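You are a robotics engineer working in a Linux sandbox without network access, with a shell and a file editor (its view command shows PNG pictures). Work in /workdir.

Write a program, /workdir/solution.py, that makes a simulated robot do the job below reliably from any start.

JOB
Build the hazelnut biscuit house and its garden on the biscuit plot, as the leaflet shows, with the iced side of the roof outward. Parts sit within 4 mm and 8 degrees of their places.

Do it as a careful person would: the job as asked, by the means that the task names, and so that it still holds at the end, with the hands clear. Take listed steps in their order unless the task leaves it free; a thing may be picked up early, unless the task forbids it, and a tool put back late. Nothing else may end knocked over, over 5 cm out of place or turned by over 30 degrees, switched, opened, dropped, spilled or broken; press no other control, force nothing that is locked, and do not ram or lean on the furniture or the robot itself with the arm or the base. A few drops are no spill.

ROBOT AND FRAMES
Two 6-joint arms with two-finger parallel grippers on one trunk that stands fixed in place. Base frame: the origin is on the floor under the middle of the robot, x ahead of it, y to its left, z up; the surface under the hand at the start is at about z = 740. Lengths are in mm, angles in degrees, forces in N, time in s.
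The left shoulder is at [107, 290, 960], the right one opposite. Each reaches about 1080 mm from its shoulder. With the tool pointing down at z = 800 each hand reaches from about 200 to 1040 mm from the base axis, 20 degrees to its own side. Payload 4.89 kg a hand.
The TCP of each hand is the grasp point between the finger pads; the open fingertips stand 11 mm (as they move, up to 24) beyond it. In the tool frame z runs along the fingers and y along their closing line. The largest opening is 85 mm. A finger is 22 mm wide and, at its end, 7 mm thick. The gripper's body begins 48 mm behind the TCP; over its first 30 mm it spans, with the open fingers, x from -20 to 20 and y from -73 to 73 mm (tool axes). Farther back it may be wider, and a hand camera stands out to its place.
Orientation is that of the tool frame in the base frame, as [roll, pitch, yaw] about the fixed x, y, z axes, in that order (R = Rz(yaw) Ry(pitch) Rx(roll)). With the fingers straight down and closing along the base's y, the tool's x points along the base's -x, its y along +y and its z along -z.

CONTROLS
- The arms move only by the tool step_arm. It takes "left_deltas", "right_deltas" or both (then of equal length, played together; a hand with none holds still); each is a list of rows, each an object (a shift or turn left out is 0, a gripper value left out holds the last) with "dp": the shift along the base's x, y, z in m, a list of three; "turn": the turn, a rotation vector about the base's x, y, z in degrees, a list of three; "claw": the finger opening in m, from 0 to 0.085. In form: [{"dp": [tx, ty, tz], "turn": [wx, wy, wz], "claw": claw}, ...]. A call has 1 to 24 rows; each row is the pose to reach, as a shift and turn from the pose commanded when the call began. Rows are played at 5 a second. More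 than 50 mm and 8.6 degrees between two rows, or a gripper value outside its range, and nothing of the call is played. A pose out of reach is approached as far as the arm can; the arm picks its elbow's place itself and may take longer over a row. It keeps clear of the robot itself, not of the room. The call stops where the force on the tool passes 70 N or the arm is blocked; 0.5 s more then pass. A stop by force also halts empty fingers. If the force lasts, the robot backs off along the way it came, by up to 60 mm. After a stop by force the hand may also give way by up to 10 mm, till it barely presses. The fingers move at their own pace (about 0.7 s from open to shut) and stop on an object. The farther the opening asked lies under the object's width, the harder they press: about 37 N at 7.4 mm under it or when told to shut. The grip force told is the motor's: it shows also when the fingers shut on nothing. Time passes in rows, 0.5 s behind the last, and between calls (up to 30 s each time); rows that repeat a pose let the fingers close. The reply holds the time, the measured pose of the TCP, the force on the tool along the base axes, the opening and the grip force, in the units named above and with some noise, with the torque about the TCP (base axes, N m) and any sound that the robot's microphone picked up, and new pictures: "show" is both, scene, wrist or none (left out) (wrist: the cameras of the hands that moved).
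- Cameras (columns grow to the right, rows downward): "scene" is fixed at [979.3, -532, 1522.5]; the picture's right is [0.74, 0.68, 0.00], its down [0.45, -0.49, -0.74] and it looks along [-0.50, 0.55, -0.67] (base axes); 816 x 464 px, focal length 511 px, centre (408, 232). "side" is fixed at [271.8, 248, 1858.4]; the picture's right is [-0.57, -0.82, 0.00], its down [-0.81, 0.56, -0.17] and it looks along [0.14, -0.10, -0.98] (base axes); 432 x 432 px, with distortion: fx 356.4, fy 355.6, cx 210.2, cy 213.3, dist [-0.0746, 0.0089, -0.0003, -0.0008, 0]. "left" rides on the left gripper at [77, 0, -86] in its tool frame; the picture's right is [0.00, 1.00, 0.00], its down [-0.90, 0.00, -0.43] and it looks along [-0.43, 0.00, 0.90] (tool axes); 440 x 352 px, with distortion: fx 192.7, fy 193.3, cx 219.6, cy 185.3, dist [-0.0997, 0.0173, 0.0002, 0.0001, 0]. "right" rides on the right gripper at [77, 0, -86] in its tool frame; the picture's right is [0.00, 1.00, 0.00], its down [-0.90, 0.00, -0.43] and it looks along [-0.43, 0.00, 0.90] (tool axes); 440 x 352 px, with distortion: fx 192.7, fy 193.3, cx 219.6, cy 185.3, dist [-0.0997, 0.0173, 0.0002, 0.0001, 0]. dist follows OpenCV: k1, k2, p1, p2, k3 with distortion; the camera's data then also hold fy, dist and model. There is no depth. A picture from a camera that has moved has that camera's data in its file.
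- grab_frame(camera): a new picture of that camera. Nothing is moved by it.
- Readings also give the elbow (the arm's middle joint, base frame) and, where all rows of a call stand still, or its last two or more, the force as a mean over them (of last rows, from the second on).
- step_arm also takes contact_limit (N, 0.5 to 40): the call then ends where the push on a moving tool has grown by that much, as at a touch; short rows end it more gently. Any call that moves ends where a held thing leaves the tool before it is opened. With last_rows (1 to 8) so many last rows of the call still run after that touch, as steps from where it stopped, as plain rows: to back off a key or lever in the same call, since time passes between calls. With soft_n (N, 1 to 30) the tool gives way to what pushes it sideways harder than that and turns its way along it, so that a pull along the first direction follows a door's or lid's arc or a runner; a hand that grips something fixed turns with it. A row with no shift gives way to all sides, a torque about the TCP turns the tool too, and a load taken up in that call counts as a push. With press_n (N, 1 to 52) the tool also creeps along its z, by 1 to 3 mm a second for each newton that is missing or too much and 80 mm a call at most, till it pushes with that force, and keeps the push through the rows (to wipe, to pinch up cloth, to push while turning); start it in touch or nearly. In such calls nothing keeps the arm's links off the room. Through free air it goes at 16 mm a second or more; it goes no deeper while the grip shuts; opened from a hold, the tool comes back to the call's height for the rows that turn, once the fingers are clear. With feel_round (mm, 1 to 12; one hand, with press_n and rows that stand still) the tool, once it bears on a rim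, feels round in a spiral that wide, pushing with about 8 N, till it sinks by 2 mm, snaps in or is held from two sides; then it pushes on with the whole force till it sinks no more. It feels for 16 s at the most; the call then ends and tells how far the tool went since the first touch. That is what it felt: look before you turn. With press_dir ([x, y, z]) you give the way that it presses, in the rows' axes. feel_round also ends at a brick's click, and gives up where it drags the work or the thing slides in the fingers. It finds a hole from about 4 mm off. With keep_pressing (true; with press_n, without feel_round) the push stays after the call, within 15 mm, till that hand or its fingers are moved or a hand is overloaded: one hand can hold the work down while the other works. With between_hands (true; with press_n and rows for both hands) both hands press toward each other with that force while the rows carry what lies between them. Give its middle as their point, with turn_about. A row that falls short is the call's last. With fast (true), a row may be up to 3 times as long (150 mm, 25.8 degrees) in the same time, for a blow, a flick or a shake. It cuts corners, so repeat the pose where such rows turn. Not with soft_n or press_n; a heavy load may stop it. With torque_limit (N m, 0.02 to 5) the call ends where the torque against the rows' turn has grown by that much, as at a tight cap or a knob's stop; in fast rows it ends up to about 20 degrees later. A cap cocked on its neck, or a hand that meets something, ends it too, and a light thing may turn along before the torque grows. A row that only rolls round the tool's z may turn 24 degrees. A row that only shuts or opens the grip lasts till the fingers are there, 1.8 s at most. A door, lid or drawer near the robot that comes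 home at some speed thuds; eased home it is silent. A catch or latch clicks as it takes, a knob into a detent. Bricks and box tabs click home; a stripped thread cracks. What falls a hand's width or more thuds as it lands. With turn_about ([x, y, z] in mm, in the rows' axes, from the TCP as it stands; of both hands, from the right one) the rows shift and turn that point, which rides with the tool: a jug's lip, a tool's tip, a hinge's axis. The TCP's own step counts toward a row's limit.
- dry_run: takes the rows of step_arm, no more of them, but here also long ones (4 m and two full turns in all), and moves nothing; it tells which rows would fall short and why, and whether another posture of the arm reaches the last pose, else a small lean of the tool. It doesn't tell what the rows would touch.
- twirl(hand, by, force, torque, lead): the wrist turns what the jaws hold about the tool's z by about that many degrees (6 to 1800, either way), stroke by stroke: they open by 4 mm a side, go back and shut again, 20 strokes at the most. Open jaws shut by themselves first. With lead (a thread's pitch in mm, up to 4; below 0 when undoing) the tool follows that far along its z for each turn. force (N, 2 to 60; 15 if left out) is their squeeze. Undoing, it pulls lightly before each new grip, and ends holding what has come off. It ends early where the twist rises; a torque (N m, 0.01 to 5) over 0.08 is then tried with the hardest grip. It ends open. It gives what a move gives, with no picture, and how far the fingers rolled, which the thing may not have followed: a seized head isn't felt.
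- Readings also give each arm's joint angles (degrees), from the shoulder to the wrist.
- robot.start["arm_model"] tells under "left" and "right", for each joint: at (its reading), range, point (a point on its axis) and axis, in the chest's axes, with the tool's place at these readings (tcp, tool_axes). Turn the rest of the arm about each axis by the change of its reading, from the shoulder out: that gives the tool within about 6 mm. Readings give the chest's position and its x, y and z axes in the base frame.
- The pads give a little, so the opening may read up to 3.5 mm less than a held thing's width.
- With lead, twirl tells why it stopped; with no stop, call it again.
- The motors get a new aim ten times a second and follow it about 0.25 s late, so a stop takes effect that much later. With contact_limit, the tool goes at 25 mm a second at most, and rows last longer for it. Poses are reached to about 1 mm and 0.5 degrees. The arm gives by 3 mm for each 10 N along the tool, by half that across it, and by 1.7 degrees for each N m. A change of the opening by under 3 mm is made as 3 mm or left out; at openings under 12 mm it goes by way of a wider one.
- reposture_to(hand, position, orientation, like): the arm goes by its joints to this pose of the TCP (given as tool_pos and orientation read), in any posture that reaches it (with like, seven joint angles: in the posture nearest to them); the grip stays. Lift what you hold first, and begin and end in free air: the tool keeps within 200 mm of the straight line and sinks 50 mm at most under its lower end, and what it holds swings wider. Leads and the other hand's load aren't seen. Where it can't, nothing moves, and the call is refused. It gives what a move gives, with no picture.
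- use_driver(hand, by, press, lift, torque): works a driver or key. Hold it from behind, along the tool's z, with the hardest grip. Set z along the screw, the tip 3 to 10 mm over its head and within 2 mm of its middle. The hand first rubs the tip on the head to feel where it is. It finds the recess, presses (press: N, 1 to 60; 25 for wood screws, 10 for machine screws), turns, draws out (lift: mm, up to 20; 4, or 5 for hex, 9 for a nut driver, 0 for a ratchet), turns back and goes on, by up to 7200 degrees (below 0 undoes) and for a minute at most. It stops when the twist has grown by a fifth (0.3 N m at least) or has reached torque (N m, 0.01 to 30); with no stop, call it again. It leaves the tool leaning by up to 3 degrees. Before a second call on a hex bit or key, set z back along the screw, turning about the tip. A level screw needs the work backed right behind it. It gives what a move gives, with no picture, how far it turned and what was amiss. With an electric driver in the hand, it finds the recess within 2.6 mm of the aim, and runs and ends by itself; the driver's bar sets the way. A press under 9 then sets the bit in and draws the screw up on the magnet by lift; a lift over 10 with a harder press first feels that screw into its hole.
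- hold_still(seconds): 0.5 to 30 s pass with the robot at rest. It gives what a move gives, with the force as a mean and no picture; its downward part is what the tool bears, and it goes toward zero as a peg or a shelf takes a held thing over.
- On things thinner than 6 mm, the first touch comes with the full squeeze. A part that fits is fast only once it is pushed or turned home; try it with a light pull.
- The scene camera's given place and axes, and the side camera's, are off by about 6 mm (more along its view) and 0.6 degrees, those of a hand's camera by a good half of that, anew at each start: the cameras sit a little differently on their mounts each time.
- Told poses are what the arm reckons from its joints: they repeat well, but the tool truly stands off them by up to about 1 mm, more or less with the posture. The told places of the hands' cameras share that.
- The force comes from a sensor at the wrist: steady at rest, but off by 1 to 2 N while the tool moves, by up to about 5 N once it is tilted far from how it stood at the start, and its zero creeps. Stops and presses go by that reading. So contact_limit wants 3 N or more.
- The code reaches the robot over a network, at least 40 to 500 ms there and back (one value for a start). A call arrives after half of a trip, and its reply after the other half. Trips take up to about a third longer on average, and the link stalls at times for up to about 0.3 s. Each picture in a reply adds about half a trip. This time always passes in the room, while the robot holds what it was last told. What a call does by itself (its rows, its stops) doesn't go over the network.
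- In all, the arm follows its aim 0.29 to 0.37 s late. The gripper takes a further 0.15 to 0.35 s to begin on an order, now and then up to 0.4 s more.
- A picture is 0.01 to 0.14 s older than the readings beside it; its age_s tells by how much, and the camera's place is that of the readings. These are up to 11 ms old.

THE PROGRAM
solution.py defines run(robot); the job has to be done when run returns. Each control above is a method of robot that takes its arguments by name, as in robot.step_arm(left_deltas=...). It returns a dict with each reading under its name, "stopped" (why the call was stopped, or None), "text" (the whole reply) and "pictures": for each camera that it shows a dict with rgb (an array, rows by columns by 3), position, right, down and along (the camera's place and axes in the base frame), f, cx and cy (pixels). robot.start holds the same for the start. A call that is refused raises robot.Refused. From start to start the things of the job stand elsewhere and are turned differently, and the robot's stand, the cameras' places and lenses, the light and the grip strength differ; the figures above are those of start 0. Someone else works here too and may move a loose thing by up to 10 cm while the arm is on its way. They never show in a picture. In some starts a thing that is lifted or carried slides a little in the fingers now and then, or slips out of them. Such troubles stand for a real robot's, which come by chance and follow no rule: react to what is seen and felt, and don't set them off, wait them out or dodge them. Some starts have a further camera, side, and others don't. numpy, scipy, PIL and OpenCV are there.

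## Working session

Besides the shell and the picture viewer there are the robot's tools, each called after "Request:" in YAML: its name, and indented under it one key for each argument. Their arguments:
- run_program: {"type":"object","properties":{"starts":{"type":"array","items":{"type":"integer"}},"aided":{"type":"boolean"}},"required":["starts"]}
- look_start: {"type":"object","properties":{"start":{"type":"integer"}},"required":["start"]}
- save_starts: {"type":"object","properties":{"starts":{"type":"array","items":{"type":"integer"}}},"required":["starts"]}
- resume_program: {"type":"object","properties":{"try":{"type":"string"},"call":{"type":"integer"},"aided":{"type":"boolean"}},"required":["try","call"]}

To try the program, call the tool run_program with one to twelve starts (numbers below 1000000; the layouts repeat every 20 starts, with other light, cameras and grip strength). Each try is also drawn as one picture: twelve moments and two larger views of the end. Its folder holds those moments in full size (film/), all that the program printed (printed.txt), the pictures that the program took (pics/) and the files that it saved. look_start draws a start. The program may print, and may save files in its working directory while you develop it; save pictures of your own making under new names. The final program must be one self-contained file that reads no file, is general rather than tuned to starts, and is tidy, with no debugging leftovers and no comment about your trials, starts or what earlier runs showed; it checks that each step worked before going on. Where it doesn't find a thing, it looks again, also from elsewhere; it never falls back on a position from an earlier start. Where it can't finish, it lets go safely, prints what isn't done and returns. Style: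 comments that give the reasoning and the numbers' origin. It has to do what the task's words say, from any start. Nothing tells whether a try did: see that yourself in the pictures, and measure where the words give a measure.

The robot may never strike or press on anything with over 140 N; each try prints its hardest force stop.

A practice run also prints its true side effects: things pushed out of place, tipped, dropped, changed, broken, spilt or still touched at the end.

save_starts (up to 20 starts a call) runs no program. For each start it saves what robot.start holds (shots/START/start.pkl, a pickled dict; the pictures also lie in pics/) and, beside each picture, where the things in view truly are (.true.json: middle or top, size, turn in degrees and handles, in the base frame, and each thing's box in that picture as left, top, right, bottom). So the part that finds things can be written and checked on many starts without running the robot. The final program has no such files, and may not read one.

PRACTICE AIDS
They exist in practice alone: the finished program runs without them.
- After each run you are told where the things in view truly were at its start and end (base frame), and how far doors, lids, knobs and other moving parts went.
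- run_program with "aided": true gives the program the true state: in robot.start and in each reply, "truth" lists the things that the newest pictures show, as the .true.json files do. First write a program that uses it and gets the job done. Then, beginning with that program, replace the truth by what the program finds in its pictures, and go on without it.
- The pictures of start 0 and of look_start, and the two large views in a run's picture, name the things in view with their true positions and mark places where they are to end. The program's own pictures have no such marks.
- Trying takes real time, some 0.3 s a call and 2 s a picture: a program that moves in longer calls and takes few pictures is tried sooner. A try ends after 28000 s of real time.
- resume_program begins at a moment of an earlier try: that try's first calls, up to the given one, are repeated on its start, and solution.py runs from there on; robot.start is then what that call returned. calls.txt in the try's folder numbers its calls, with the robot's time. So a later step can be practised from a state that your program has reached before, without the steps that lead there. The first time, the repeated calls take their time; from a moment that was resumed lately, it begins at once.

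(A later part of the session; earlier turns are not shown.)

```bash
cd /workdir/dev/parts; cat 10_geo.py 20_see.py
```

```text
import functools
import itertools

import cv2
import numpy as np
from scipy.ndimage import maximum_filter
from scipy.spatial.distance import cdist
from scipy.spatial.transform import Rotation

# ----------------------------------------------------------------------------- frames

def frame(position=(0, 0, 0), axes=None):
    pose = np.eye(4)
    pose[:3, 3] = position
    if axes is not None:
        pose[:3, :3] = axes
    return pose


def shift(x=0.0, y=0.0, z=0.0):
    return frame((x, y, z))


def turn(x=0.0, y=0.0, z=0.0):
    """The frame of a rotation vector in degrees."""
    return frame(axes=cv2.Rodrigues(np.radians([x, y, z]).astype(float))[0])


def nudge(step):
    """The frame of a six-vector: shift, then rotation vector."""
    return shift(*step[:3]) @ turn(*step[3:])


def inverse(pose):
    return frame(-pose[:3, 3] @ pose[:3, :3], pose[:3, :3].T)


def carry(pose, points):
    return np.asarray(points, float) @ pose[:3, :3].T + pose[:3, 3]


def between(start, goal):
    """Shift and rotation vector, along the outer axes, that take one pose to another."""
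    spin = Rotation.from_matrix(goal[:3, :3] @ start[:3, :3].T).as_rotvec(degrees=True)
    return goal[:3, 3] - start[:3, 3], spin


def moved(pose, by, spin=(0, 0, 0)):
    return frame(pose[:3, 3] + by, turn(*spin)[:3, :3] @ pose[:3, :3])


def levelled(pose, height):
    return shift(*pose[:2, 3], height) @ turn(z=np.degrees(np.arctan2(pose[1, 0], pose[0, 0])))


def unit(vectors):
    return vectors / np.maximum(np.linalg.norm(vectors, axis=-1, keepdims=True), 1e-9)


def grid(*axes):
    return np.stack(np.meshgrid(*axes, indexing="ij"), -1).reshape(-1, len(axes)).astype(float)


def span(limit, step):
    count = int(round(limit / step))
    return np.arange(-count, count + 1) * step


def lookup(image, points):
    """Bilinear samples of an image at (column, row) points of any shape."""
    flat = np.asarray(points, np.float32).reshape(-1, 2)
    padded = np.vstack([flat, np.zeros((1024 - len(flat) % 1024, 2), np.float32)])
    values = cv2.remap(image, padded.reshape(-1, 1024, 2), None, cv2.INTER_LINEAR,
                       borderMode=cv2.BORDER_REPLICATE)
    return values.reshape(len(padded), -1)[:len(flat)].reshape(points.shape[:-1] + image.shape[2:])


# ----------------------------------------------------------------------------- shapes

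PANEL = np.array([[1, 0, 0], [0, 0, -1], [0, 1, 0]], float)    # outline in x-z, thickness along y


class Shape:
    """A prism: an outline with holes, drawn out from `low` to `high`."""

    MARGIN = 40

    def __init__(self, loops, low, high, colour=None, axes=np.eye(3), pitch=3.0):
        self.colour, self.low, self.high, self.axes = colour, low, high, axes
        self.loops = []
        for index, loop in enumerate(loops):
            loop = np.array(loop, float)
            anticlockwise = cv2.contourArea(loop.astype(np.float32), True) > 0
            self.loops.append(loop if anticlockwise == (index == 0) else loop[::-1])
        self.starts = np.vstack(self.loops)
        self.sides = np.vstack([np.roll(loop, -1, 0) - loop for loop in self.loops])
        self.least = np.append(self.starts.min(0), low)
        self.most = np.append(self.starts.max(0), high)
        self.centre = axes @ (self.least + self.most) / 2
        self.radius = np.linalg.norm(self.most - self.least) / 2
        self._make_field()
        self._make_edges(pitch)

    def _make_field(self):
        """Signed distance to the outline, in half millimetre cells."""
        self.corner = self.least[:2] - self.MARGIN
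        size = np.ceil((self.most[:2] + self.MARGIN - self.corner) * 2).astype(int)
        mask = np.zeros(size[::-1], np.uint8)
        cv2.fillPoly(mask, [np.round((loop - self.corner) * 32).astype(np.int32) for loop in self.loops],
                     1, shift=4)
        outside, inside = (cv2.distanceTransform(m, cv2.DIST_L2, 5) for m in (1 - mask, mask))
        self.field = np.where(mask > 0, 1 - inside, outside).astype(np.float32) / 2

    def _make_edges(self, pitch):
        """Points along all edges, each with its direction and the normals of its two faces."""
        def stations(length):
            count = max(1, round(length / pitch))
            return (np.arange(count) + 0.5) / count

        up, rows = np.array([0, 0, 1.0]), []
        for loop in self.loops:
            sides = np.roll(loop, -1, 0) - loop
            normals = unit(np.c_[sides[:, 1], -sides[:, 0], np.zeros(len(loop))])
            for start, side, normal, before in zip(loop, sides, normals, np.roll(normals, 1, 0)):
                for share in stations(np.linalg.norm(side)):
                    for height, face in ((self.low, -up), (self.high, up)):
                        rows.append([[*(start + share * side), height], unit(np.append(side, 0)), face, normal])
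                if np.cross(before, normal)[2] > 0.05:
                    for share in stations(self.high - self.low):
                        rows.append([[*start, self.low + share * (self.high - self.low)], up, before, normal])
        self.points, self.tangents, self.normals_a, self.normals_b = np.swapaxes(rows, 0, 1) @ self.axes.T
        flat = grid(*(a + stations(b - a) * (b - a) for a, b in zip(self.least[:2], self.most[:2])))
        flat = flat[self.outline_distance(flat) < -1]
        levels = self.low + stations((self.high - self.low) / 2.5) * (self.high - self.low)
        self.core = np.vstack([np.c_[flat, np.full(len(flat), z)] for z in levels]) @ self.axes.T

    def outline_distance(self, flat):
        return lookup(self.field, (flat - self.corner) * 2)

    def distance(self, points):
        """Signed distance to the solid; it levels off at MARGIN."""
        local = points @ self.axes
        across = self.outline_distance(local[..., :2])
        along = np.maximum(self.low - local[..., 2], local[..., 2] - self.high)
        return (np.hypot(np.maximum(across, 0), np.maximum(along, 0))
                + np.minimum(np.maximum(across, along), 0))

    def ray_hits(self, origin, rays):
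        """How far each ray runs till it meets the solid, inf where it misses."""
        origin, rays = origin @ self.axes, rays @ self.axes
        depth = np.full(len(rays), np.inf)
        with np.errstate(divide="ignore", invalid="ignore"):
            a, b = (self.least - origin) / rays, (self.most - origin) / rays
            enter, leave = np.minimum(a, b), np.maximum(a, b)
            near = np.flatnonzero((enter.max(1) <= leave.min(1)) & (leave.min(1) > 0))
            if not len(near):
                return depth
            rays, enter, leave = rays[near, :2], enter[near, 2], leave[near, 2]
            on_cap = self.outline_distance(origin[:2] + np.clip(enter, -1e4, 1e4)[:, None] * rays) < 0
            gap = self.starts - origin[:2]
            skew = rays[:, :1] * self.sides[:, 1] - rays[:, 1:] * self.sides[:, 0]
            run = (gap[:, 0] * self.sides[:, 1] - gap[:, 1] * self.sides[:, 0]) / skew
            share = (gap[:, 0] * rays[:, 1:] - gap[:, 1] * rays[:, :1]) / skew
            on_side = (share >= 0) & (share <= 1) & (run >= np.maximum(enter, 0)[:, None]) & (run <= leave[:, None])
        depth[near] = np.where(on_cap & (enter > 0), enter, np.where(on_side, run, np.inf).min(1))
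        return depth


def box(x, y, width, height):
    return [(x + a * width / 2, y + b * height / 2) for a, b in ((-1, -1), (1, -1), (1, 1), (-1, 1))]


def arc(x, y, radius, degrees):
    return [(x + radius * np.cos(a), y + radius * np.sin(a)) for a in np.radians(degrees)]


def ring(x, y, radius, corners=16):
    return arc(x, y, radius, (np.arange(corners) + 0.5) * 360 / corners)


def panel(right_half, colour, holes=()):
    """A symmetric biscuit panel, 7 mm thick, from the right half of its outline."""
    left_half = [(-x, z) for x, z in right_half[::-1] if x > 0]
    return Shape([list(right_half) + left_half, *holes], -3.5, 3.5, colour, PANEL)


def ball(radius, colour):
    """A sphere's edge points, about a prism that it encloses."""
    shape = Shape([ring(0, 0, 0.7 * radius)], -0.7 * radius, 0.7 * radius, colour)
    normals, others = unit(np.random.default_rng(0).normal(size=(2, 160, 3)))
    shape.points, shape.tangents = radius * normals, unit(np.cross(normals, others))
    aside = 0.25 * np.cross(shape.tangents, normals)
    shape.normals_a, shape.normals_b = unit(normals + aside), unit(normals - aside)
    return shape


def tab(half):
    return [(half - 2, -9), (half, -7), (half, 0)]


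# Sizes as measured in rectified hand camera pictures.  A part's z = 0 is the level at which
# it stands on the biscuit (for the roof its middle, for a crown the foot's level).
GABLE = [(41.9, 0), (43.9, 2), (43.9, 34), (52.1, 34), (52.1, 2), (54.1, 0), (64, 0), (64, 56), (40.6, 79.4),
         (47.7, 86.5), (47.7, 89.3), (40.3, 96.7), (37.5, 96.7), (30.4, 89.6), (0, 120)]
ARCH = np.linspace(0, 75, 6)
SHAPES = {
    "wall": panel(tab(30) + [(62, 0), (62, 65), (52.1, 65), (50.1, 63), (50.1, 33.5), (41.9, 33.5), (41.9, 63),
                             (39.9, 65)], "orange"),
    "doorway gable": panel([(0, 47)] + arc(0, 33, 14, ARCH[::-1]) + [(14, 0)] + GABLE, "orange"),
    "window gable": panel(GABLE, "orange", [ring(0, 64.5, 12.5, 12)]),
    "door": panel(tab(10) + [(14, 0)] + arc(0, 31, 14, ARCH) + [(0, 45)], "dark"),
    "roof": panel([(68, -48.5), (68, 48.5)], "dark", [box(x, 0, 8.8, 16) for x in (-46, 46)]),
    "foot": panel(tab(13) + [(26, 0), (26, 3), (17, 21.5), (21, 21.5), (11.5, 46), (6, 46), (4, 44), (4, 23)],
                  "green"),
    "crown": panel([(4, 24), (4, 2), (6, 0), (26, 0), (26, 3), (17.5, 22), (21.5, 22), (12, 46), (15, 46),
                    (2, 76)], "green"),
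    "fence": panel(tab(20) + [(30, 0), (30, 25), (22.5, 32), (15, 25), (7.5, 32), (0, 25)], "orange"),
    "post": Shape([ring(0, 0, 6)], -9, 46, "golden"),
    "roll": Shape([ring(0, 0, 6)], -64, 64, "golden"),
    "chimney": Shape([box(0, 0, 18, 18)], -9, 121, "pale"),
}
SLOTS = [(-48, 15, 8, 61), (48, 15, 8, 61), (-112, 60, 27, 8), (112, 60, 27, 8), (32, 100, 19, 19),
         (-132, -35, 8, 41), (132, -35, 8, 41), (-85, -100, 41, 8), (85, -100, 41, 8), (-20, -51, 8, 21)]
BISCUIT = Shape([box(0, 0, 300, 240)] + [box(*slot) for slot in SLOTS]
                + [ring(x, -100, 7, 8) for x in (-26, 26)], -10, 0, "biscuit", pitch=4.0)
BOARD = Shape([box(0, 0, 320, 260)], -20, -10, pitch=8.0)


class Body:
    def __init__(self, kind, shape, pose):
        self.kind, self.shape, self.pose = kind, shape, pose

    def at(self, pose):
        return Body(self.kind, self.shape, pose)

    @property
    def centre(self):
        return carry(self.pose, self.shape.centre)

    def distance(self, points):
        return self.shape.distance(carry(inverse(self.pose), points))


def part(kind, pose):
    return Body(kind, SHAPES[kind], pose)


def first_hits(bodies, origin, rays):
    """For each ray the distance to the nearest body, and that body's index (-1 for none)."""
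    depths = [np.full(len(rays), 1e9)]
    for body in bodies:
        back = inverse(body.pose)
        depths.append(body.shape.ray_hits(carry(back, origin), rays @ back[:3, :3].T))
    return np.min(depths, 0), np.argmin(depths, 0) - 1


# ----------------------------------------------------------------------------- the gripper

def gripper_boxes(opening):
    """The hand as boxes (least corner, most corner) in the tool frame.

    The jaws swing on links, so the tips come 13 mm forward as they shut.  The widths were
    measured in pictures of one hand taken by the other.
    """
    half, tip = opening / 2, fingertip(opening)
    boxes = [((-20, -45, -75), (20, 45, -48)), ((-38, -42, -150), (38, 42, -75)),
             ((-57, -18, -122), (-30, 18, -83)), ((38, -22, -116), (100, 22, -83))]
    knuckle = min(half + 31, 68)
    for x, inner, outer, back, front in (
            (11, half, half + 7, 38, 0), (7.5, half, half + 14, 40, 6),
            (15, half + 4, half + 22, 47, 38), (16, half + 4, knuckle + 3, 58, 44),
            (19, 6, (knuckle + 70) / 2 + 3, 72, 58), (19.5, 6, 68, 100, 72)):
        for a, b in ((inner, outer), (-outer, -inner)):
            boxes.append(((-x, a, tip - back), (x, b, tip - front)))
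    return np.array(boxes, float)


@functools.lru_cache(None)
def gripper_shapes(opening):
    return [Shape([box(*(least + most)[:2] / 2, *(most - least)[:2])], least[2], most[2], pitch=6.0)
            for least, most in gripper_boxes(opening)]


def fingertip(opening):
    """How far the tips stand beyond the TCP: 11 mm open, 24.5 mm shut, along the links' arc."""
    return float(np.interp(opening, [0, 12, 30, 50, 70, 85], [24.5, 24.5, 23.3, 20.5, 15.8, 11]))


# ----------------------------------------------------------------------------- pictures

class View:
    """A picture with its camera; `mount` is the correction found for the camera's told pose."""

    def __init__(self, picture, mount=np.eye(4), hands=(), tint=(0.0, 0.0)):
        self.rgb = np.asarray(picture["rgb"], np.float32)
        self.told = frame(picture["position"], np.array([picture[k] for k in ("right", "down", "along")], float).T)
        self.mount, self.tint = mount, tint
        self.focal = np.array([picture["f"], picture.get("fy", picture["f"])], float)
        self.middle = np.array([picture["cx"], picture["cy"]], float)
        self.distortion = np.array(picture.get("dist", [0] * 5), float)
        self.maps = {}
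        self.clear = self._mask(hands)

    @property
    def pose(self):
        return self.told @ self.mount

    def project(self, points, camera=None):
        local = carry(inverse(self.pose if camera is None else camera), points)
        flat = np.clip(local[..., :2] / np.maximum(local[..., 2:], 1e-3), -3, 3)
        x, y = flat[..., 0], flat[..., 1]
        r2 = x * x + y * y
        k1, k2, p1, p2, _ = self.distortion
        skew = np.stack([2 * p1 * x * y + p2 * (r2 + 2 * x * x), p1 * (r2 + 2 * y * y) + 2 * p2 * x * y], -1)
        near = np.minimum(r2, 3.0)                  # the lens model holds only inside the picture
        return (flat * (1 + k1 * near + k2 * near * near)[..., None] + skew) * self.focal + self.middle

    def hues(self):
        """Log red/green, log blue/green and log brightness, each about 0 on the table's wood."""
        logs = np.log(cv2.GaussianBlur(self.rgb, (0, 0), 0.6) + 8)
        green = logs[..., 1]
        return (logs[..., 0] - green - 0.125 - self.tint[0], logs[..., 2] - green + 0.24 - self.tint[1],
                green - np.percentile(green[self.clear > 0], 70))

    def likeness(self, colour):
        """For each pixel, from 0 to 1, how well it fits a kind of biscuit.

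        All the wood lies on the line red = -blue / 2, lit or shaded.  Orange and chocolate
        lie 0.12 and 0.17 to its red side, green far to the other, and the golden rods are
        0.24 less blue than the table.  The pale wafer differs from wood in brightness alone.
        """
        if not self.maps:
            red, blue, light = self.hues()
            off_wood = red + blue / 2

            def ramp(value, zero, one):
                return np.clip((value - zero) / (one - zero), 0, 1)

            self.maps = {
                "biscuit": ramp(light, -1.3, 0.0),
                "orange": ramp(off_wood, 0.02, 0.09) * ramp(red, 0.07, 0.19) * ramp(blue, 0.0, -0.12),
                "dark": ramp(off_wood, 0.03, 0.11) * ramp(blue, -0.12, -0.02) * ramp(light, -0.1, -0.5),
                "green": ramp(off_wood, -0.12, -0.36),
                "golden": ramp(blue, -0.08, -0.24) * ramp(off_wood, 0.1, 0.03) * ramp(red, -0.1, -0.02)
                          * ramp(light, -1.0, -0.6),
                "pale": ramp(light, -0.6, 0.3) * ramp(blue, -0.14, -0.06)}
        return self.maps[colour]

    def _mask(self, hands):
        """1 where the picture shows the room, 0 on the hands and on the rim."""
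        mask = np.zeros(self.rgb.shape[:2], np.uint8)
        for tool, opening in hands:
            for least, most in gripper_boxes(opening)[4:]:
                corners = self.project(carry(tool, grid(*zip(least, most))))
                cv2.fillConvexPoly(mask, cv2.convexHull(np.round(corners).astype(np.int32)), 1)
            for least, most in gripper_boxes(opening)[:1]:
                corners = self.project(carry(tool, grid(*zip(least, most))))
                cv2.fillConvexPoly(mask, cv2.convexHull(np.round(corners).astype(np.int32)), 1)
        mask[[0, -1]] = mask[:, [0, -1]] = 1
        return 1 - cv2.dilate(mask, np.ones((7, 7), np.uint8)).astype(np.float32)
```

```bash
cd /workdir/dev/parts; cat 25_fit.py 30_world.py
```

```text
FAINT = ("golden", "pale")      # too like the plot or the wood to go by colour alone: any edge counts


class Outline:
    """The edge points of a body that a view shows, in the body's frame.

    A part counts with its silhouette only, since its faces differ little in shade; the
    plot counts with all rims of its top, since its slots are dark from every side.
    """

    def __init__(self, view, body, others):
        shape, eye = body.shape, view.pose[:3, 3]
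        sight = carry(inverse(body.pose), eye) - shape.points
        is_plot = shape is BISCUIT
        if is_plot:
            keep, outward = shape.normals_a[:, 2] > 0.5, shape.normals_b
        else:
            keep = (shape.normals_a * sight).sum(1) * (shape.normals_b * sight).sum(1) < 0
            outward = shape.normals_a + shape.normals_b
        points, tangents, outward, sight = (a[keep] for a in (shape.points, shape.tangents, outward, sight))
        aside = unit(np.cross(tangents, sight))
        aside *= np.sign((aside * outward).sum(1))[:, None]
        depth = np.linalg.norm(sight, axis=1)
        aside *= depth[:, None] / view.focal[0]                     # about one pixel

        pixels = view.project(carry(body.pose, points))
        along = view.project(carry(body.pose, points + tangents)) - pixels
        normals = unit(along[:, ::-1] * [1, -1])
        normals *= np.sign(((view.project(carry(body.pose, points + aside)) - pixels) * normals).sum(1))[:, None]
        keep = lookup(view.clear, pixels) > 0.9

        bodies = [Body("board", BOARD, body.pose) if is_plot else body] + others
        hues = np.array([b.shape.colour for b in bodies] + [None], object)
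        inner_depth, _ = first_hits(others, eye, unit(carry(body.pose, points - aside) - eye))
        outer_depth, outer = first_hits(bodies, eye, unit(carry(body.pose, points + 2 * aside) - eye))
        keep &= np.minimum(inner_depth, outer_depth) > depth - 2
        if is_plot:                                 # only against the dark board is a rim sharp
            keep &= np.array([b.shape is BOARD for b in bodies] + [False])[outer]
        else:
            # The shadows between the racks' rails look like biscuit, so edges there are left out.
            keep &= (hues[outer] != shape.colour) & (hues[outer] != "rail")
        self.view, self.body = view, body
        self.points, self.normals = points[keep], normals[keep]
        # Points crowd on foreshortened edges; under 3 pixels apart they tell the same.
        self.weights = np.minimum(np.linalg.norm(along[keep], axis=1), 1.0)

    def contrast(self, poses):
        """For each pose of the body, how much more the inside is like it than the outside."""
        likeness = self.view.likeness(self.body.shape.colour)
        pixels = self.view.project(self.points @ np.swapaxes(poses[:, :3, :3], 1, 2) + poses[:, None, :3, 3])
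        step = 1.5 * self.normals
        score = lookup(likeness, pixels - step) - lookup(likeness, pixels + step)
        if self.body.shape.colour in FAINT:
            jump = lookup(self.view.rgb, pixels - step) - lookup(self.view.rgb, pixels + step)
            score = score / 2 + np.minimum(np.linalg.norm(jump, axis=-1) / 80, 0.5)
        return score @ self.weights

    def find(self, pixels, reach):
        """The edge next to each pixel, along its normal, and whether there is one."""
        steps = span(reach + 2, 0.5)
        spots = pixels[:, None] + self.normals[:, None] * steps[:, None]
        sideways = self.normals[:, None, ::-1] * [1, -1]
        colours = sum(lookup(self.view.rgb, spots + k * sideways) for k in (-0.7, 0, 0.7)) / 3
        like = lookup(self.view.likeness(self.body.shape.colour), spots)
        strength = np.linalg.norm(colours[:, 2:] + np.roll(colours, -1, 1)[:, 2:]
                                  - colours[:, :-2] - np.roll(colours, 1, 1)[:, :-2], axis=2)[:, 2:-2] / 3
        before, here, after = strength[:, :-2], strength[:, 1:-1], strength[:, 2:]
        falls = (like[:, :-6] - like[:, 6:])[:, 1:-1]
        if self.body.shape.colour in FAINT:
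            falls = np.maximum(falls, 0) + 0.3
        merit = ((here >= before) & (here > after) & (here > 5) & (falls > 0.15)) * falls * np.sqrt(here)
        merit = merit * np.exp(-0.5 * (steps[4:-4] / reach) ** 2)
        rows, best = np.arange(len(pixels)), merit.argmax(1)
        a, b, c = before[rows, best], here[rows, best], after[rows, best]
        offset = steps[4:-4][best] + 0.25 * np.clip((a - c) / np.minimum(a - 2 * b + c, -1e-6), -1, 1)
        return pixels + self.normals * offset[:, None], merit[rows, best] > 0


class Fit:
    """Moves a rigid group of bodies till their edges lie on those in the views."""

    def __init__(self, views, bodies, others=(), about=None):
        self.views, self.first = views, bodies
        self.others = [b for b in others if b not in bodies]
        self.about = frame(bodies[0].centre, bodies[0].pose[:3, :3]) if about is None else about
        self.step = np.zeros(12)                    # of the group about `about`, of the camera
        self.support = self.seen = 0.0

    def change(self, step=None):
        return self.about @ nudge((self.step if step is None else step)[:6]) @ inverse(self.about)

    @property
    def pose(self):
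        return self.change() @ self.first[0].pose

    def outlines(self):
        bodies = [b.at(self.change() @ b.pose) for b in self.first]
        return [(old, Outline(view, new, [b for b in bodies if b is not new] + self.others))
                for view in self.views for old, new in zip(self.first, bodies)]

    def search(self, *ranges):
        """Tries every step of a grid (six lists of values) and takes the best."""
        steps = self.step[:6] + grid(*ranges)
        changes = np.tile(np.eye(4), (len(steps), 1, 1))
        changes[:, :3, :3] = Rotation.from_rotvec(steps[:, 3:], degrees=True).as_matrix()
        changes[:, :3, 3] = steps[:, :3]
        changes = self.about @ changes @ inverse(self.about)
        scores = sum(outline.contrast(changes @ body.pose) for body, outline in self.outlines())
        self.step[:6] = steps[np.argmax(scores)]
        return self

    def refine(self, spread, reaches=(3, 2, 1.5), mount=(0,) * 6):
        """Robust least squares; `spread` is how far each of the six steps may be off, 0 holds it.

        Afterwards `seen` is the length of outline in view, in points, and `support` the share
        of it that has an edge within a pixel.
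        """
        spread = np.array([*spread, *mount], float)
        free, prior = np.flatnonzero(spread), self.step.copy()
        for reach in reaches:
            outlines = [(body, outline) for body, outline in self.outlines() if len(outline.points)]
            if not outlines:
                self.support = self.seen = 0.0
                return self

            def pixels(step):
                change, camera = self.change(step), nudge(step[6:])
                return [o.view.project(carry(change @ body.pose, o.points), o.view.pose @ camera)
                        for body, o in outlines]

            edges, found = (np.concatenate(a) for a in zip(
                *(o.find(p, reach) for (_, o), p in zip(outlines, pixels(self.step)))))
            normals, weights = (np.concatenate(a) for a in zip(*((o.normals, o.weights) for _, o in outlines)))

            def misses(step):
                return ((np.concatenate(pixels(step)) - edges) * normals).sum(1)

            miss = misses(self.step)
            slopes = np.array([(misses(self.step + 0.05 * np.eye(12)[k]) - miss) / 0.05 for k in free])
            slopes, update = slopes.reshape(len(free), len(miss)), np.zeros(len(free))
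            for scale in np.array([1.0, 0.6, 0.4, 0.3, 0.25]) * reach:
                # Neighbouring points share their errors, so each counts as good to one pixel only.
                trust = slopes * weights * found / (1 + ((miss + update @ slopes) / scale) ** 2) ** 2
                stiffness = 1 / spread[free] ** 2
                update = np.linalg.solve(trust @ slopes.T + np.diag(stiffness),
                                         stiffness * (prior - self.step)[free] - trust @ miss)
            self.step[free] += update
            self.seen = weights.sum()
            self.support = weights @ (found & (abs(miss + update @ slopes) < 1.0)) / self.seen
            self.miss = (miss + update @ slopes)[found]
        return self


# ----------------------------------------------------------------------------- the kit

def rails(x, y, length):
    return [Shape([box(x + side * 7, y, 5, length)], 0, 8, "rail", pitch=5.0) for side in (-1, 1)]


def in_row(x, y, z):
    return shift(x, y, z) @ turn(z=-90)


# A rack's frame lies on its floor, 8 mm over the table, with x across its rows.  Each rack
# is listed as the parts that it is packed with and the wood that it is made of.
RACKS = [
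    ([("wall", in_row(-127.5, 0, 9)), ("wall", in_row(-76.5, 0, 9)),
      ("roof", in_row(-25.5, 0, 48.5)), ("roof", in_row(25.5, 0, 48.5)),
      ("doorway gable", in_row(76.5, 0, 0)), ("window gable", in_row(127.5, 0, 0)),
      ("chimney", in_row(100, -100, 9))],
     [Shape([box(0, -24, 306, 212)], -8, 0, pitch=8.0), Shape([ring(100, -100, 18, 8)], 0, 10, "rail", pitch=5.0)]
     + [rail for x in np.arange(-127.5, 128, 51) for rail in rails(x, 0, 140)]),
    ([("roll", shift(-127.5, -30, 16) @ turn(90)), ("door", in_row(-76.5, -30, 9)),
      ("post", in_row(-127.5, 80, 9)), ("post", in_row(-76.5, 80, 9))]
     + [(kind, in_row(x, y, z)) for y in (-50, 50)
        for kind, x, z in (("fence", -25.5, 9), ("fence", 25.5, 9), ("foot", 76.5, 9), ("crown", 127.5, 0))],
     [Shape([box(0, 0, 306, 218)], -8, 0, pitch=8.0)] + rails(-76.5, -30, 60)
     + [Shape([ring(x, 80, 12, 8)], 0, 10, "rail", pitch=5.0) for x in (-127.5, -76.5)]
     + [Shape([box(-127.5, y, 20, 8)], 0, 14, "rail", pitch=5.0) for y in (-65, 5)]
     + [rail for x in np.arange(-25.5, 128, 51) for rail in rails(x, 0, 200)])]


# ----------------------------------------------------------------------------- finding things

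TABLE_AREA = ((260, 900), (-640, 640))      # x and y within the arms' reach


def sweep(views, pattern, height, area=TABLE_AREA, count=4):
    """The best poses of a pattern that stands level at a height, over all places and headings.

    The pattern is a list of (colour, points, weight).  Each colour's likeness is mapped onto
    level grids, so that the score of all places at once is a sum of shifted slices.
    """
    cell, pad = 4.0, 56
    xs, ys = (np.arange(low - pad * cell, high + pad * cell, cell) for low, high in area)
    flat, layers = grid(xs, ys), {}

    def layer(colour, level):
        if (colour, level) not in layers:
            total, seen = 0.0, 0.0
            for view in views:
                pixels = view.project(np.c_[flat, np.full(len(flat), height + level)])
                clear = lookup(view.clear, pixels)
                total, seen = total + clear * lookup(view.likeness(colour), pixels), seen + clear
            unseen = 0.8 if colour == "biscuit" else 0.0       # the wood is nearly as bright
            mean = (total + 0.05 * unseen) / (seen + 0.05)
            layers[colour, level] = cv2.blur(mean.reshape(len(xs), len(ys)).astype(np.float32), (2, 2))
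        return layers[colour, level]

    best = np.full((len(xs) - 2 * pad, len(ys) - 2 * pad), -np.inf, np.float32)
    heading = np.zeros_like(best)
    for yaw in np.arange(-180, 180, 3.0):
        score = np.zeros_like(best)
        for colour, points, weight in pattern:
            total = np.zeros_like(best)
            for x, y, z in carry(turn(z=yaw), points):
                i, j = pad + round(x / cell + 0.5), pad + round(y / cell + 0.5)
                total += layer(colour, 8 * round(z / 8))[i:i + best.shape[0], j:j + best.shape[1]]
            score += total * (weight / len(points))
        heading[score > best] = yaw
        best = np.maximum(best, score)
    peaks = np.argwhere(best == maximum_filter(best, 11))
    peaks = peaks[np.argsort(-best[tuple(peaks.T)])][:count]
    return [shift(xs[pad + i], ys[pad + j], height) @ turn(z=heading[i, j]) for i, j in peaks]


def thinned(points, count):
    return points[np.random.default_rng(0).permutation(len(points))[:count]]


def plot_pattern():
    """Dark in the slots and on the board's rim, bright beside them."""
    flat = grid(span(168, 2), span(138, 2))
    edge = BISCUIT.outline_distance(flat)
    inside = (abs(flat) < (148, 118)).all(1)
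    points = np.c_[flat, np.zeros(len(flat))]
    return [("biscuit", thinned(points[(edge > 2) & inside], 40), -1.0),
            ("biscuit", thinned(points[(abs(edge - 4) < 2) & ~inside], 50), -1.0),
            ("biscuit", thinned(points[abs(edge + 8) < 2], 70), 2.0)]


def parts_pattern(bodies):
    """Each colour where the parts have it, and not in the air over and around them."""
    pattern = []
    for colour in sorted({body.shape.colour for body in bodies} - set(FAINT)):
        own = [body for body in bodies if body.shape.colour == colour]
        points = np.vstack([thinned(carry(body.pose, body.shape.core), 16) for body in own])
        around = np.vstack([points + (x, y, 0) for x in (-60, 0, 60) for y in (-60, 0, 60)])
        around = around[(np.min([body.distance(around) for body in own], 0) > 35)
                        & (np.linalg.norm(around[:, :2], axis=1) < 215)]
        pattern += [(colour, points, 1.0), (colour, thinned(around, 30), -0.5)]
    return pattern


def locate(views, bodies, pattern, height, others=(), area=TABLE_AREA):
    """Where a level group of bodies, given in its own frame, stands: (pose, support)."""
    results = []
    for guess in sweep(views, pattern, height, area):
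        for start in (guess, guess @ turn(z=180)):
            fit = Fit(views, [b.at(start @ b.pose) for b in bodies], others, start)
            fit.search(span(12, 3), span(12, 3), [0], [0], [0], span(4.5, 1.5))
            fit.refine((5, 5, 2, 0, 0, 2), (3, 2))
            results.append((fit.change() @ start, fit.support * min(1.0, fit.seen / 150)))
    pose, support = max(results, key=lambda result: result[1])
    return levelled(pose, height), support
```

```bash
cd /workdir/dev/parts; cat 40_arm.py 50_plan.py
```

```text
# ----------------------------------------------------------------------------- the arms

DOWN = frame(axes=np.diag([-1.0, 1.0, -1.0]))
CAMERA = frame((77, 0, -86), np.array([[0, 1, 0], [-0.9026, 0, -0.4306], [-0.4306, 0, 0.9026]]).T)
ROW_TIME = 0.2
TURN_SPEED = 40.0       # degrees a second, just under the 8.6 that a row may turn


class Trouble(Exception):
    """A step went wrong in a way that looking and trying again may mend."""


class Dropped(Trouble):
    pass


def stance_poses(stances):
    """Tool poses of stances: place, lean (a level rotation vector) and heading."""
    stances = np.atleast_2d(stances)
    zero = np.zeros(len(stances))
    spin = (Rotation.from_rotvec(np.c_[stances[:, 3:5], zero], degrees=True)
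            * Rotation.from_rotvec(np.c_[zero, zero, stances[:, 5]], degrees=True))
    poses = np.tile(np.eye(4), (len(stances), 1, 1))
    poses[:, :3, :3], poses[:, :3, 3] = spin.as_matrix() @ DOWN[:3, :3], stances[:, :3]
    return poses


def paced(stances, speed):
    """Rows along a line of stances: easing in and out, and slow at bends, which the arm would cut."""
    def lengths(line):
        steps = np.diff(line, axis=0)
        spin = np.linalg.norm(steps[:, 3:5], axis=1) + abs(steps[:, 5])
        return steps, np.maximum(np.linalg.norm(steps[:, :3], axis=1), spin * speed / TURN_SPEED)

    def resampled(line, marks, at):
        return np.array([np.interp(at, marks, column) for column in line.T]).T

    stances = np.asarray(stances, float)
    run = np.append(0, np.cumsum(lengths(stances)[1] + 1e-6))
    dense = resampled(stances, run, np.linspace(0, run[-1], int(run[-1] / 3) + 3))
    steps, length = lengths(dense)
    heading = steps[:, :3] / np.maximum(length, 1e-6)[:, None]
    bend = np.linalg.norm(np.diff(heading, axis=0), axis=1)
    limit = np.minimum(speed, np.r_[30, 60 / np.maximum(bend, 1e-3), 30])
    run = np.append(0, np.cumsum(length))
    limit = np.sqrt(np.min(limit[None] ** 2 + 2 * 500 * abs(run[:, None] - run[None]), axis=1))
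    time = np.append(0, np.cumsum(2 * length / (limit[1:] + limit[:-1]) + 1e-9))
    return list(stance_poses(resampled(dense, time, np.linspace(0, time[-1], int(time[-1] / ROW_TIME) + 2)[1:])))


class Hand:
    """One arm with its gripper and camera.  All moves are reckoned from the measured pose."""

    def __init__(self, robot, side, readings):
        self.robot, self.side, self.readings = robot, side, readings
        self.sign = 1 if side == "left" else -1
        self.mount, self.tint = np.eye(4), (0.0, 0.0)
        self.load = None                            # the held part, posed in the tool frame
        self.least_width = 0.0
        model = robot.start["arm_model"][side]
        self.real = [k for k, axis in enumerate(model["axis"]) if any(axis)]
        self.at, self.ranges, self.pivots, self.axes = (
            np.array(model[key], float)[self.real] for key in ("at", "range", "point", "axis"))
        self.chest = frame(readings["chest position"], np.array(readings["chest axes"], float).T)
        self.tool = frame(model["tcp"], np.array(model["tool_axes"], float).T)

    @property
    def pose(self):
        axes = Rotation.from_euler("xyz", self.readings[self.side + "_orientation"], degrees=True).as_matrix()
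        return frame(self.readings[self.side + "_tool_pos"], axes)

    @property
    def opening(self):
        return self.readings[self.side + "_gripper_width"]

    @property
    def squeeze(self):
        return self.readings[self.side + "_gripper_force"]

    @property
    def joints(self):
        return np.array(self.readings[self.side + "_joint angles"], float)[self.real]

    def chain(self, joints):
        """The tool's pose, and a point on each joint's axis with that axis."""
        pose, pivots, axes = self.chest, [], []
        for pivot, axis, angle in zip(self.pivots, self.axes, joints - self.at):
            pivots.append(carry(pose, pivot))
            axes.append(pose[:3, :3] @ axis)
            spin = turn(*(axis * angle))
            pose = pose @ frame(pivot - spin[:3, :3] @ pivot, spin[:3, :3])
        return pose @ self.tool, np.array(pivots), np.array(axes)

    def solve(self, pose):
        """Joint angles for a pose in the start's posture, or None if they come near a limit."""
        joints = self.at.copy()
        for _ in range(30):
            tool, pivots, axes = self.chain(joints)
            spin = cv2.Rodrigues(pose[:3, :3] @ tool[:3, :3].T)[0].ravel()
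            miss = np.append((pose[:3, 3] - tool[:3, 3]) / 300, spin)
            if abs(miss).max() < 0.004:
                joints[5] = (joints[5] + 180) % 360 - 180
                inside = (joints > self.ranges[:, 0] + 2.5).all() and (joints < self.ranges[:, 1] - 2.5).all()
                # The arm is unsteady with the elbow stretched or the wrist's axes in line.
                return joints if inside and joints[2] > 10 and 22 < abs(joints[4]) < 158 else None
            slopes = np.hstack([np.cross(axes, tool[:3, 3] - pivots) / 300, axes]).T
            step = np.degrees(np.linalg.solve(slopes.T @ slopes + 1e-3 * np.eye(6), slopes.T @ miss))
            joints = joints + step / max(1.0, abs(step[:5]).max() / 25, abs(step[5]) / 60)
        return None

    def strain(self, *poses):
        """0 for poses in easy reach, more as the elbow stretches or the last joint nears its stop."""
        joints = [self.solve(pose) for pose in poses]
        if any(angles is None for angles in joints):
            return np.inf
        return max(max(40 - angles[2], 0) / 4 + max(abs(angles[5]) - 150, 0) / 4 for angles in joints)

    def links(self, joints):
        """Points along the arm from the elbow to the gripper; the links are about 50 mm in radius."""
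        tool, pivots, _ = self.chain(joints)
        corners = [*pivots[2:5], pivots[5] - 100 * tool[:3, 2], pivots[5]]
        return np.vstack([np.linspace(a, b, int(np.linalg.norm(b - a) / 35) + 2)
                          for a, b in zip(corners, corners[1:])])

    def bodies(self, pose=None):
        """The hand and what it holds."""
        pose = self.pose if pose is None else pose
        held = [] if self.load is None else [self.load.at(pose @ self.load.pose)]
        return held + [Body("hand", shape, pose) for shape in gripper_shapes(round(self.opening))]

    def stance(self, pose=None):
        """A pose as a stance, its heading counted so that the last joint stays off its stop."""
        joints = self.joints if pose is None else self.solve(pose)
        if joints is None:
            raise Trouble("out of reach")
        pose = self.pose if pose is None else pose
        axis = np.cross([0, 0, 1], -pose[:3, 2])
        lean = unit(axis) * np.degrees(np.arctan2(np.linalg.norm(axis), -pose[2, 2]))
        level = turn(*-lean) @ pose @ DOWN
        heading, near = np.degrees(np.arctan2(level[1, 0], level[0, 0])), self.sign * (joints[5] - joints[0])
        return np.r_[pose[:3, 3], lean[:2], near + (heading - near + 180) % 360 - 180]

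    @property
    def held(self):
        return self.load.at(self.pose @ self.load.pose)

    def follow(self, poses, claw=None, **options):
        """Plays rows; False if a touch or an overload ended them."""
        for first in range(0, len(poses), 24):
            rows = []
            for pose in poses[first:first + 24]:
                by, spin = between(self.pose, pose)
                rows.append({"dp": (by / 1000).tolist(), "turn": spin.tolist()})
                if claw is not None:
                    rows[-1]["claw"] = float(claw) / 1000
            self.readings.update(self.robot.step_arm(**{self.side + "_deltas": rows}, **options))
            stopped = self.readings["stopped"]
            if self.load is not None and ("left the tool" in str(stopped) or self.opening < self.least_width):
                kind, self.load = self.load.kind, None
                raise Dropped(f"the {kind} slipped out of the fingers")
            if stopped:
                return False
        return True

    def along(self, stances, speed, claw=None):
        rows = paced(stances, speed)
        if not self.follow(rows + rows[-1:], claw):
            raise Trouble("the arm was stopped on its way")
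        if np.linalg.norm(between(self.pose, rows[-1])[0]) > 6:
            raise Trouble("the arm fell short")

    def straight(self, *poses, speed=100.0, claw=None):
        self.along([self.stance()] + [self.stance(pose) for pose in poses], speed, claw)

    def feel(self, *goals, speed=10.0, limit=4.0):
        """Goes straight through poses till it touches something; True if it got through untouched.

        A stop takes 0.3 s and the arm pushes back with 3.3 N a millimetre, so each 10 mm/s
        may add 10 N to the limit.
        """
        rows = [self.pose]
        for goal in goals:
            start = rows[-1]
            by, spin = between(start, goal)
            count = int(max(np.linalg.norm(by) / (speed * ROW_TIME), np.linalg.norm(spin) / 2)) + 1
            rows += [moved(start, by * k / count, spin * k / count) for k in range(1, count + 1)]
        return self.follow(rows[1:], contact_limit=limit)

    def fingers(self, claw):
        if self.load is not None and claw > self.opening:
            self.load = None
        self.follow([self.pose] * 2, claw)

    def view(self, picture=None):
        picture = picture or self.robot.grab_frame(camera=self.side)["pictures"][self.side]
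        return View(picture, self.mount, [(self.pose, self.opening)], self.tint)


def viewpoint(target, distance, heading=0.0, lean=(0, 0), above=18.0):
    """The tool pose that has a target in the clear upper part of its camera's picture."""
    pose = stance_poses([0, 0, 0, *lean, heading])[0]
    sight = carry(pose @ CAMERA @ turn(above), [0, 0, distance])
    return moved(pose, np.asarray(target) - sight)


# ----------------------------------------------------------------------------- keeping clear

@functools.lru_cache(64)
def gripper_points(opening):
    """Points on the edges of the hand's boxes, about 9 mm apart."""
    points = []
    for least, most in gripper_boxes(opening):
        axes = [np.linspace(a, b, int((b - a) / 9) + 2) for a, b in zip(least, most)]
        lattice = grid(*axes)
        points.append(lattice[((lattice == least) | (lattice == most)).sum(1) >= 2])
    return np.vstack(points)


class Obstacles:
    """What stands on the table, for testing poses and for planning ways over it."""

    CELL = 3.0
    CORNER = np.array([0.0, -900.0])

    def __init__(self, bodies, table):
        self.bodies, self.table = bodies, table
        self.points = np.vstack([carry(b.pose, b.shape.points) for b in bodies])

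    def clearance(self, tool, opening):
        """The least gap between the hand and anything else, up to 20 mm; below 0 they overlap."""
        boxes = gripper_boxes(opening)
        corners = carry(tool, np.vstack([grid(*zip(*corners)) for corners in boxes]))
        gap = min(20.0, corners[:, 2].min() - self.table)
        local = carry(inverse(tool), self.points)
        local = local[(abs(local - (22, 0, -62)) < (100, 90, 108)).all(1)]
        if len(local):
            outside = np.maximum(boxes[:, :1] - local, local - boxes[:, 1:])
            gap = min(gap, (np.linalg.norm(np.maximum(outside, 0), axis=2) + np.minimum(outside.max(2), 0)).min())
        for body in self.bodies:
            if np.linalg.norm(body.centre - tool[:3, 3]) < body.shape.radius + 130:
                gap = min(gap, body.distance(corners).min())
        return float(gap)

    def arm_clear(self, links):
        low = links[links[:, 2] < self.points[:, 2].max() + 65]
        return not len(low) or (low[:, 2].min() > self.table + 70
                                and np.linalg.norm(low[:, None] - self.points[::3], axis=2).min() > 65)

    def cells(self, points):
        index = ((points[..., :2] - self.CORNER) / self.CELL).astype(int)
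        return np.clip(index[..., 0], 0, 399), np.clip(index[..., 1], 0, 599)

    def heights(self, margin):
        """The height of the highest thing within a margin of each place."""
        heights = np.full((400, 600), self.table, np.float32)
        points = np.vstack([self.points] + [carry(b.pose, b.shape.core) for b in self.bodies])
        for body in self.bodies:
            if body.shape.radius > 150:             # boards: their points lie too far apart to cover them
                top = carry(body.pose, np.c_[body.shape.loops[0], np.full(4, body.shape.high)] @ body.shape.axes.T)
                if np.ptp(top[:, 2]) < 5:
                    cv2.fillConvexPoly(heights, np.c_[self.cells(top)[::-1]].astype(np.int32), float(top[:, 2].max()))
        np.maximum.at(heights, self.cells(points), points[:, 2])
        size = 2 * round(margin / self.CELL) + 1
        return cv2.dilate(heights, cv2.getStructuringElement(cv2.MORPH_ELLIPSE, (size, size)))

    def over(self, stances, cloud, heights, gap):
        """The stances raised till a cloud of tool points clears the heights, climbing 1 in 1 at most."""
        poses = stance_poses(stances)
        points = cloud @ np.swapaxes(poses[:, :3, :3], 1, 2) + poses[:, None, :3, 3]
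        need = stances[:, 2] + np.maximum((heights[self.cells(points)] + gap - points[..., 2]).max(1), 0)
        steps = np.diff(stances, axis=0)
        run = np.append(0, np.cumsum(np.linalg.norm(steps[:, :2], axis=1) + np.linalg.norm(steps[:, 3:], axis=1) / 2))
        raised = stances.copy()
        raised[:, 2] = (need[None] - abs(run[:, None] - run[None])).max(1)
        return raised, points + (raised - stances)[:, None, :3]

    def free_way(self, start, goal, opening):
        """A way for an empty hand: straight, and 20 mm over everything."""
        count = int(np.linalg.norm(goal[:2] - start[:2]) / 8 + np.linalg.norm(goal[3:] - start[3:]) / 4) + 2
        raised, _ = self.over(np.linspace(start, goal, count), gripper_points(opening), self.heights(15), 20)
        return np.vstack([start, raised, goal])

    def low_way(self, hand, pose, safe):
        """A way for a hand with a part: short and low, over the boards and not over other parts.

        A part that slips out then only topples where it can be picked up again.  `safe` is
        the outline of the boards; the table ends soon beyond it on the robot's side.
        """
        start, goal = hand.stance(), hand.stance(pose)
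        own = thinned(carry(hand.load.pose, hand.load.shape.points), 150)
        cloud, heights = np.vstack([own, gripper_points(hand.opening)]), self.heights(8)
        crowd = self.heights(24) > self.table + 32
        inside = np.zeros(heights.shape, np.uint8)
        cv2.fillConvexPoly(inside, cv2.convexHull(np.c_[self.cells(safe)[::-1]].astype(np.int32)), 1)
        hazard = 2.0 * crowd + 4 * np.exp(-cv2.distanceTransform(inside, cv2.DIST_L2, 3) * self.CELL / 25)

        def way(corners, turning, count):
            run = np.append(0, np.cumsum(np.linalg.norm(np.diff(corners, axis=0), axis=1) + 1e-3))
            share = np.linspace(0, 1, count)
            turned = np.clip((share - turning[0]) / (turning[1] - turning[0]), 0, 1)
            stances = start + turned[:, None] * (goal - start)
            stances[:, :2] = np.array([np.interp(share * run[-1], run, c) for c in corners.T]).T
            stances[1:-1, 2] = self.table
            return self.over(stances, cloud, heights, 15)

        def cost(choice):
            stances, points = way(*choice, 36)
            steps, points = np.diff(stances, axis=0), points[1:, :len(own)]
            time = np.maximum(np.linalg.norm(steps[:, :3], axis=1), 4 * np.linalg.norm(steps[:, 3:], axis=1))
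            risk = 1 + (points[..., 2].min(1) - self.table) / 40 + hazard[self.cells(points)].mean(1)
            return time @ risk + (stances[0, 2] - start[2] + stances[-1, 2] - goal[2]) * risk.max()

        lane = unit(stance_poses(start)[0, :2, 0])
        lane *= np.sign(lane @ (goal - start)[:2])
        exits = [start[:2] + lane * length for length in (0, 70, 140, 210)]
        entries = [goal[:2]] + [goal[:2] + offset for radius in (80, 170) for offset in ring(0, 0, radius, 8)]
        ways = [np.array([start[:2], a, b, goal[:2]]) for a in exits for b in entries]
        ways = sorted(ways, key=lambda corners: cost((corners, (0.3, 0.9))))[:7] + ways[:1]
        for choice in sorted(itertools.product(ways, [(0, 1), (0.3, 0.9), (0.2, 0.6), (0.5, 1), (0, 0.4)]), key=cost):
            stances = way(*choice, 140)[0]
            if hand.strain(*stance_poses(stances[::10])) < 6:
                return np.vstack([start, stances, goal])
        raise Trouble("there is no way within reach")


# ----------------------------------------------------------------------------- grasps

SHUT_TIP = fingertip(7)


class Grasp:
    """A hold on a part: `pose` is the tool's pose in the part's frame."""

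    def __init__(self, pose, width, merit):
        self.pose, self.width, self.merit = pose, width, merit


def from_top(level, offset=0.0, lean=0.0):
    """The tool pose that pinches a standing part by its faces, with the tips at a level."""
    return shift(offset, 0, level) @ turn(y=lean) @ DOWN @ shift(z=-SHUT_TIP)


# Levels of the fingertips on each part, the deepest and so the firmest first.
TIP_LEVELS = {"wall": (28, 35, 42), "doorway gable": (80, 87, 94), "window gable": (80, 87, 94),
              "door": (12, 19, 26), "foot": (8, 15), "crown": (49, 52), "fence": (6, 12), "post": (12, 20),
              "chimney": (88, 95, 102)}
WIDTHS = {"post": 12.0, "roll": 12.0, "chimney": 18.0}


def placing_grasps(kind, shallow):
    """The holds by which a part can be put in its place."""
    width = WIDTHS.get(kind, 7.0)
    if kind == "roll":                              # the tips must stay over the roof's edges
        return [Grasp(turn(y=-90) @ from_top(-4), width, 0)]
    if kind == "roof":                              # only one face is iced, so the camera's side is a choice
        return [Grasp(from_top(48.5 - (16 if shallow else 30)) @ turn(z=flip), width, 0) for flip in (0, 180)]
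    return [Grasp(from_top(level, 0, lean), width, -rank - abs(lean) / 6)
            for rank, level in enumerate(TIP_LEVELS[kind])
            for lean in ((0, -12, 12, -22, 22) if kind == "door" else (0, -12, 12))]


def symmetries(body):
    """The turns that leave a part as it was."""
    if body.kind == "roof":
        return [np.eye(4), turn(y=180)]
    if body.kind == "roll":                         # of its many, those two that have its x upmost
        up = body.pose[2, :3]
        upright = turn(z=np.degrees(np.arctan2(-up[1], -up[0])))
        return [upright, upright @ turn(180)]
    return [turn(z=angle) for angle in range(0, 360, {"post": 45, "chimney": 90}.get(body.kind, 180))]


# ----------------------------------------------------------------------------- the leaflet's steps

class Step:
    """A part's place on the plot, and how it gets there.

    It goes in along `way_out`, first touching `entry` mm from `release`, where it is let go.
    """

    def __init__(self, name, kind, place, entry=9.0, way_out=(0, 0, 1), release=None):
        self.name, self.kind, self.place, self.entry = name, kind, place, entry
        self.way_out = unit(np.array(way_out, float))
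        self.release = place if release is None else release


def roof_step(name, side, last):
    """A roof panel lies on the gables' 45 degree edges, its iced face (+y) outward.

    The last one has no room for a finger under its top edge.  It is set on the pegs with
    that edge 16 mm up (10.5 degrees about the gables' eave corners) and then let down.
    """
    place = shift(side * 35.5, 15, 84.5) @ turn(z=-90 * side) @ turn(45) @ shift(y=3.5)
    tipped = place @ shift(0, -3.5, -39.1) @ turn(-10.5) @ shift(0, 3.5, 40.3)
    return Step(name, "roof", place, 6.0 if last else 12.0, (side, 0, 1), tipped if last else None)


LENGTHWISE = turn(z=90)
STEPS = [
    Step("left wall", "wall", shift(-48, 15) @ LENGTHWISE), Step("right wall", "wall", shift(48, 15) @ LENGTHWISE),
    Step("doorway gable", "doorway gable", shift(0, -31), 65), Step("window gable", "window gable", shift(0, 61), 65),
    Step("door", "door", shift(-20, -51) @ LENGTHWISE),
    roof_step("left roof panel", -1, False), roof_step("right roof panel", 1, True),
    Step("ridge roll", "roll", shift(0, 15, 126) @ turn(90), 0, release=shift(0, 15, 129) @ turn(90)),
    Step("chimney", "chimney", shift(32, 100)),
    Step("left fir foot", "foot", shift(-112, 60)), Step("right fir foot", "foot", shift(112, 60)),
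    Step("left fir crown", "crown", shift(-112, 60) @ LENGTHWISE, 46),
    Step("right fir crown", "crown", shift(112, 60) @ LENGTHWISE, 46),
    Step("left side fence", "fence", shift(-132, -35) @ LENGTHWISE),
    Step("right side fence", "fence", shift(132, -35) @ LENGTHWISE),
    Step("left front fence", "fence", shift(-85, -100)), Step("right front fence", "fence", shift(85, -100)),
    Step("left gate post", "post", shift(-26, -100)), Step("right gate post", "post", shift(26, -100))]
```

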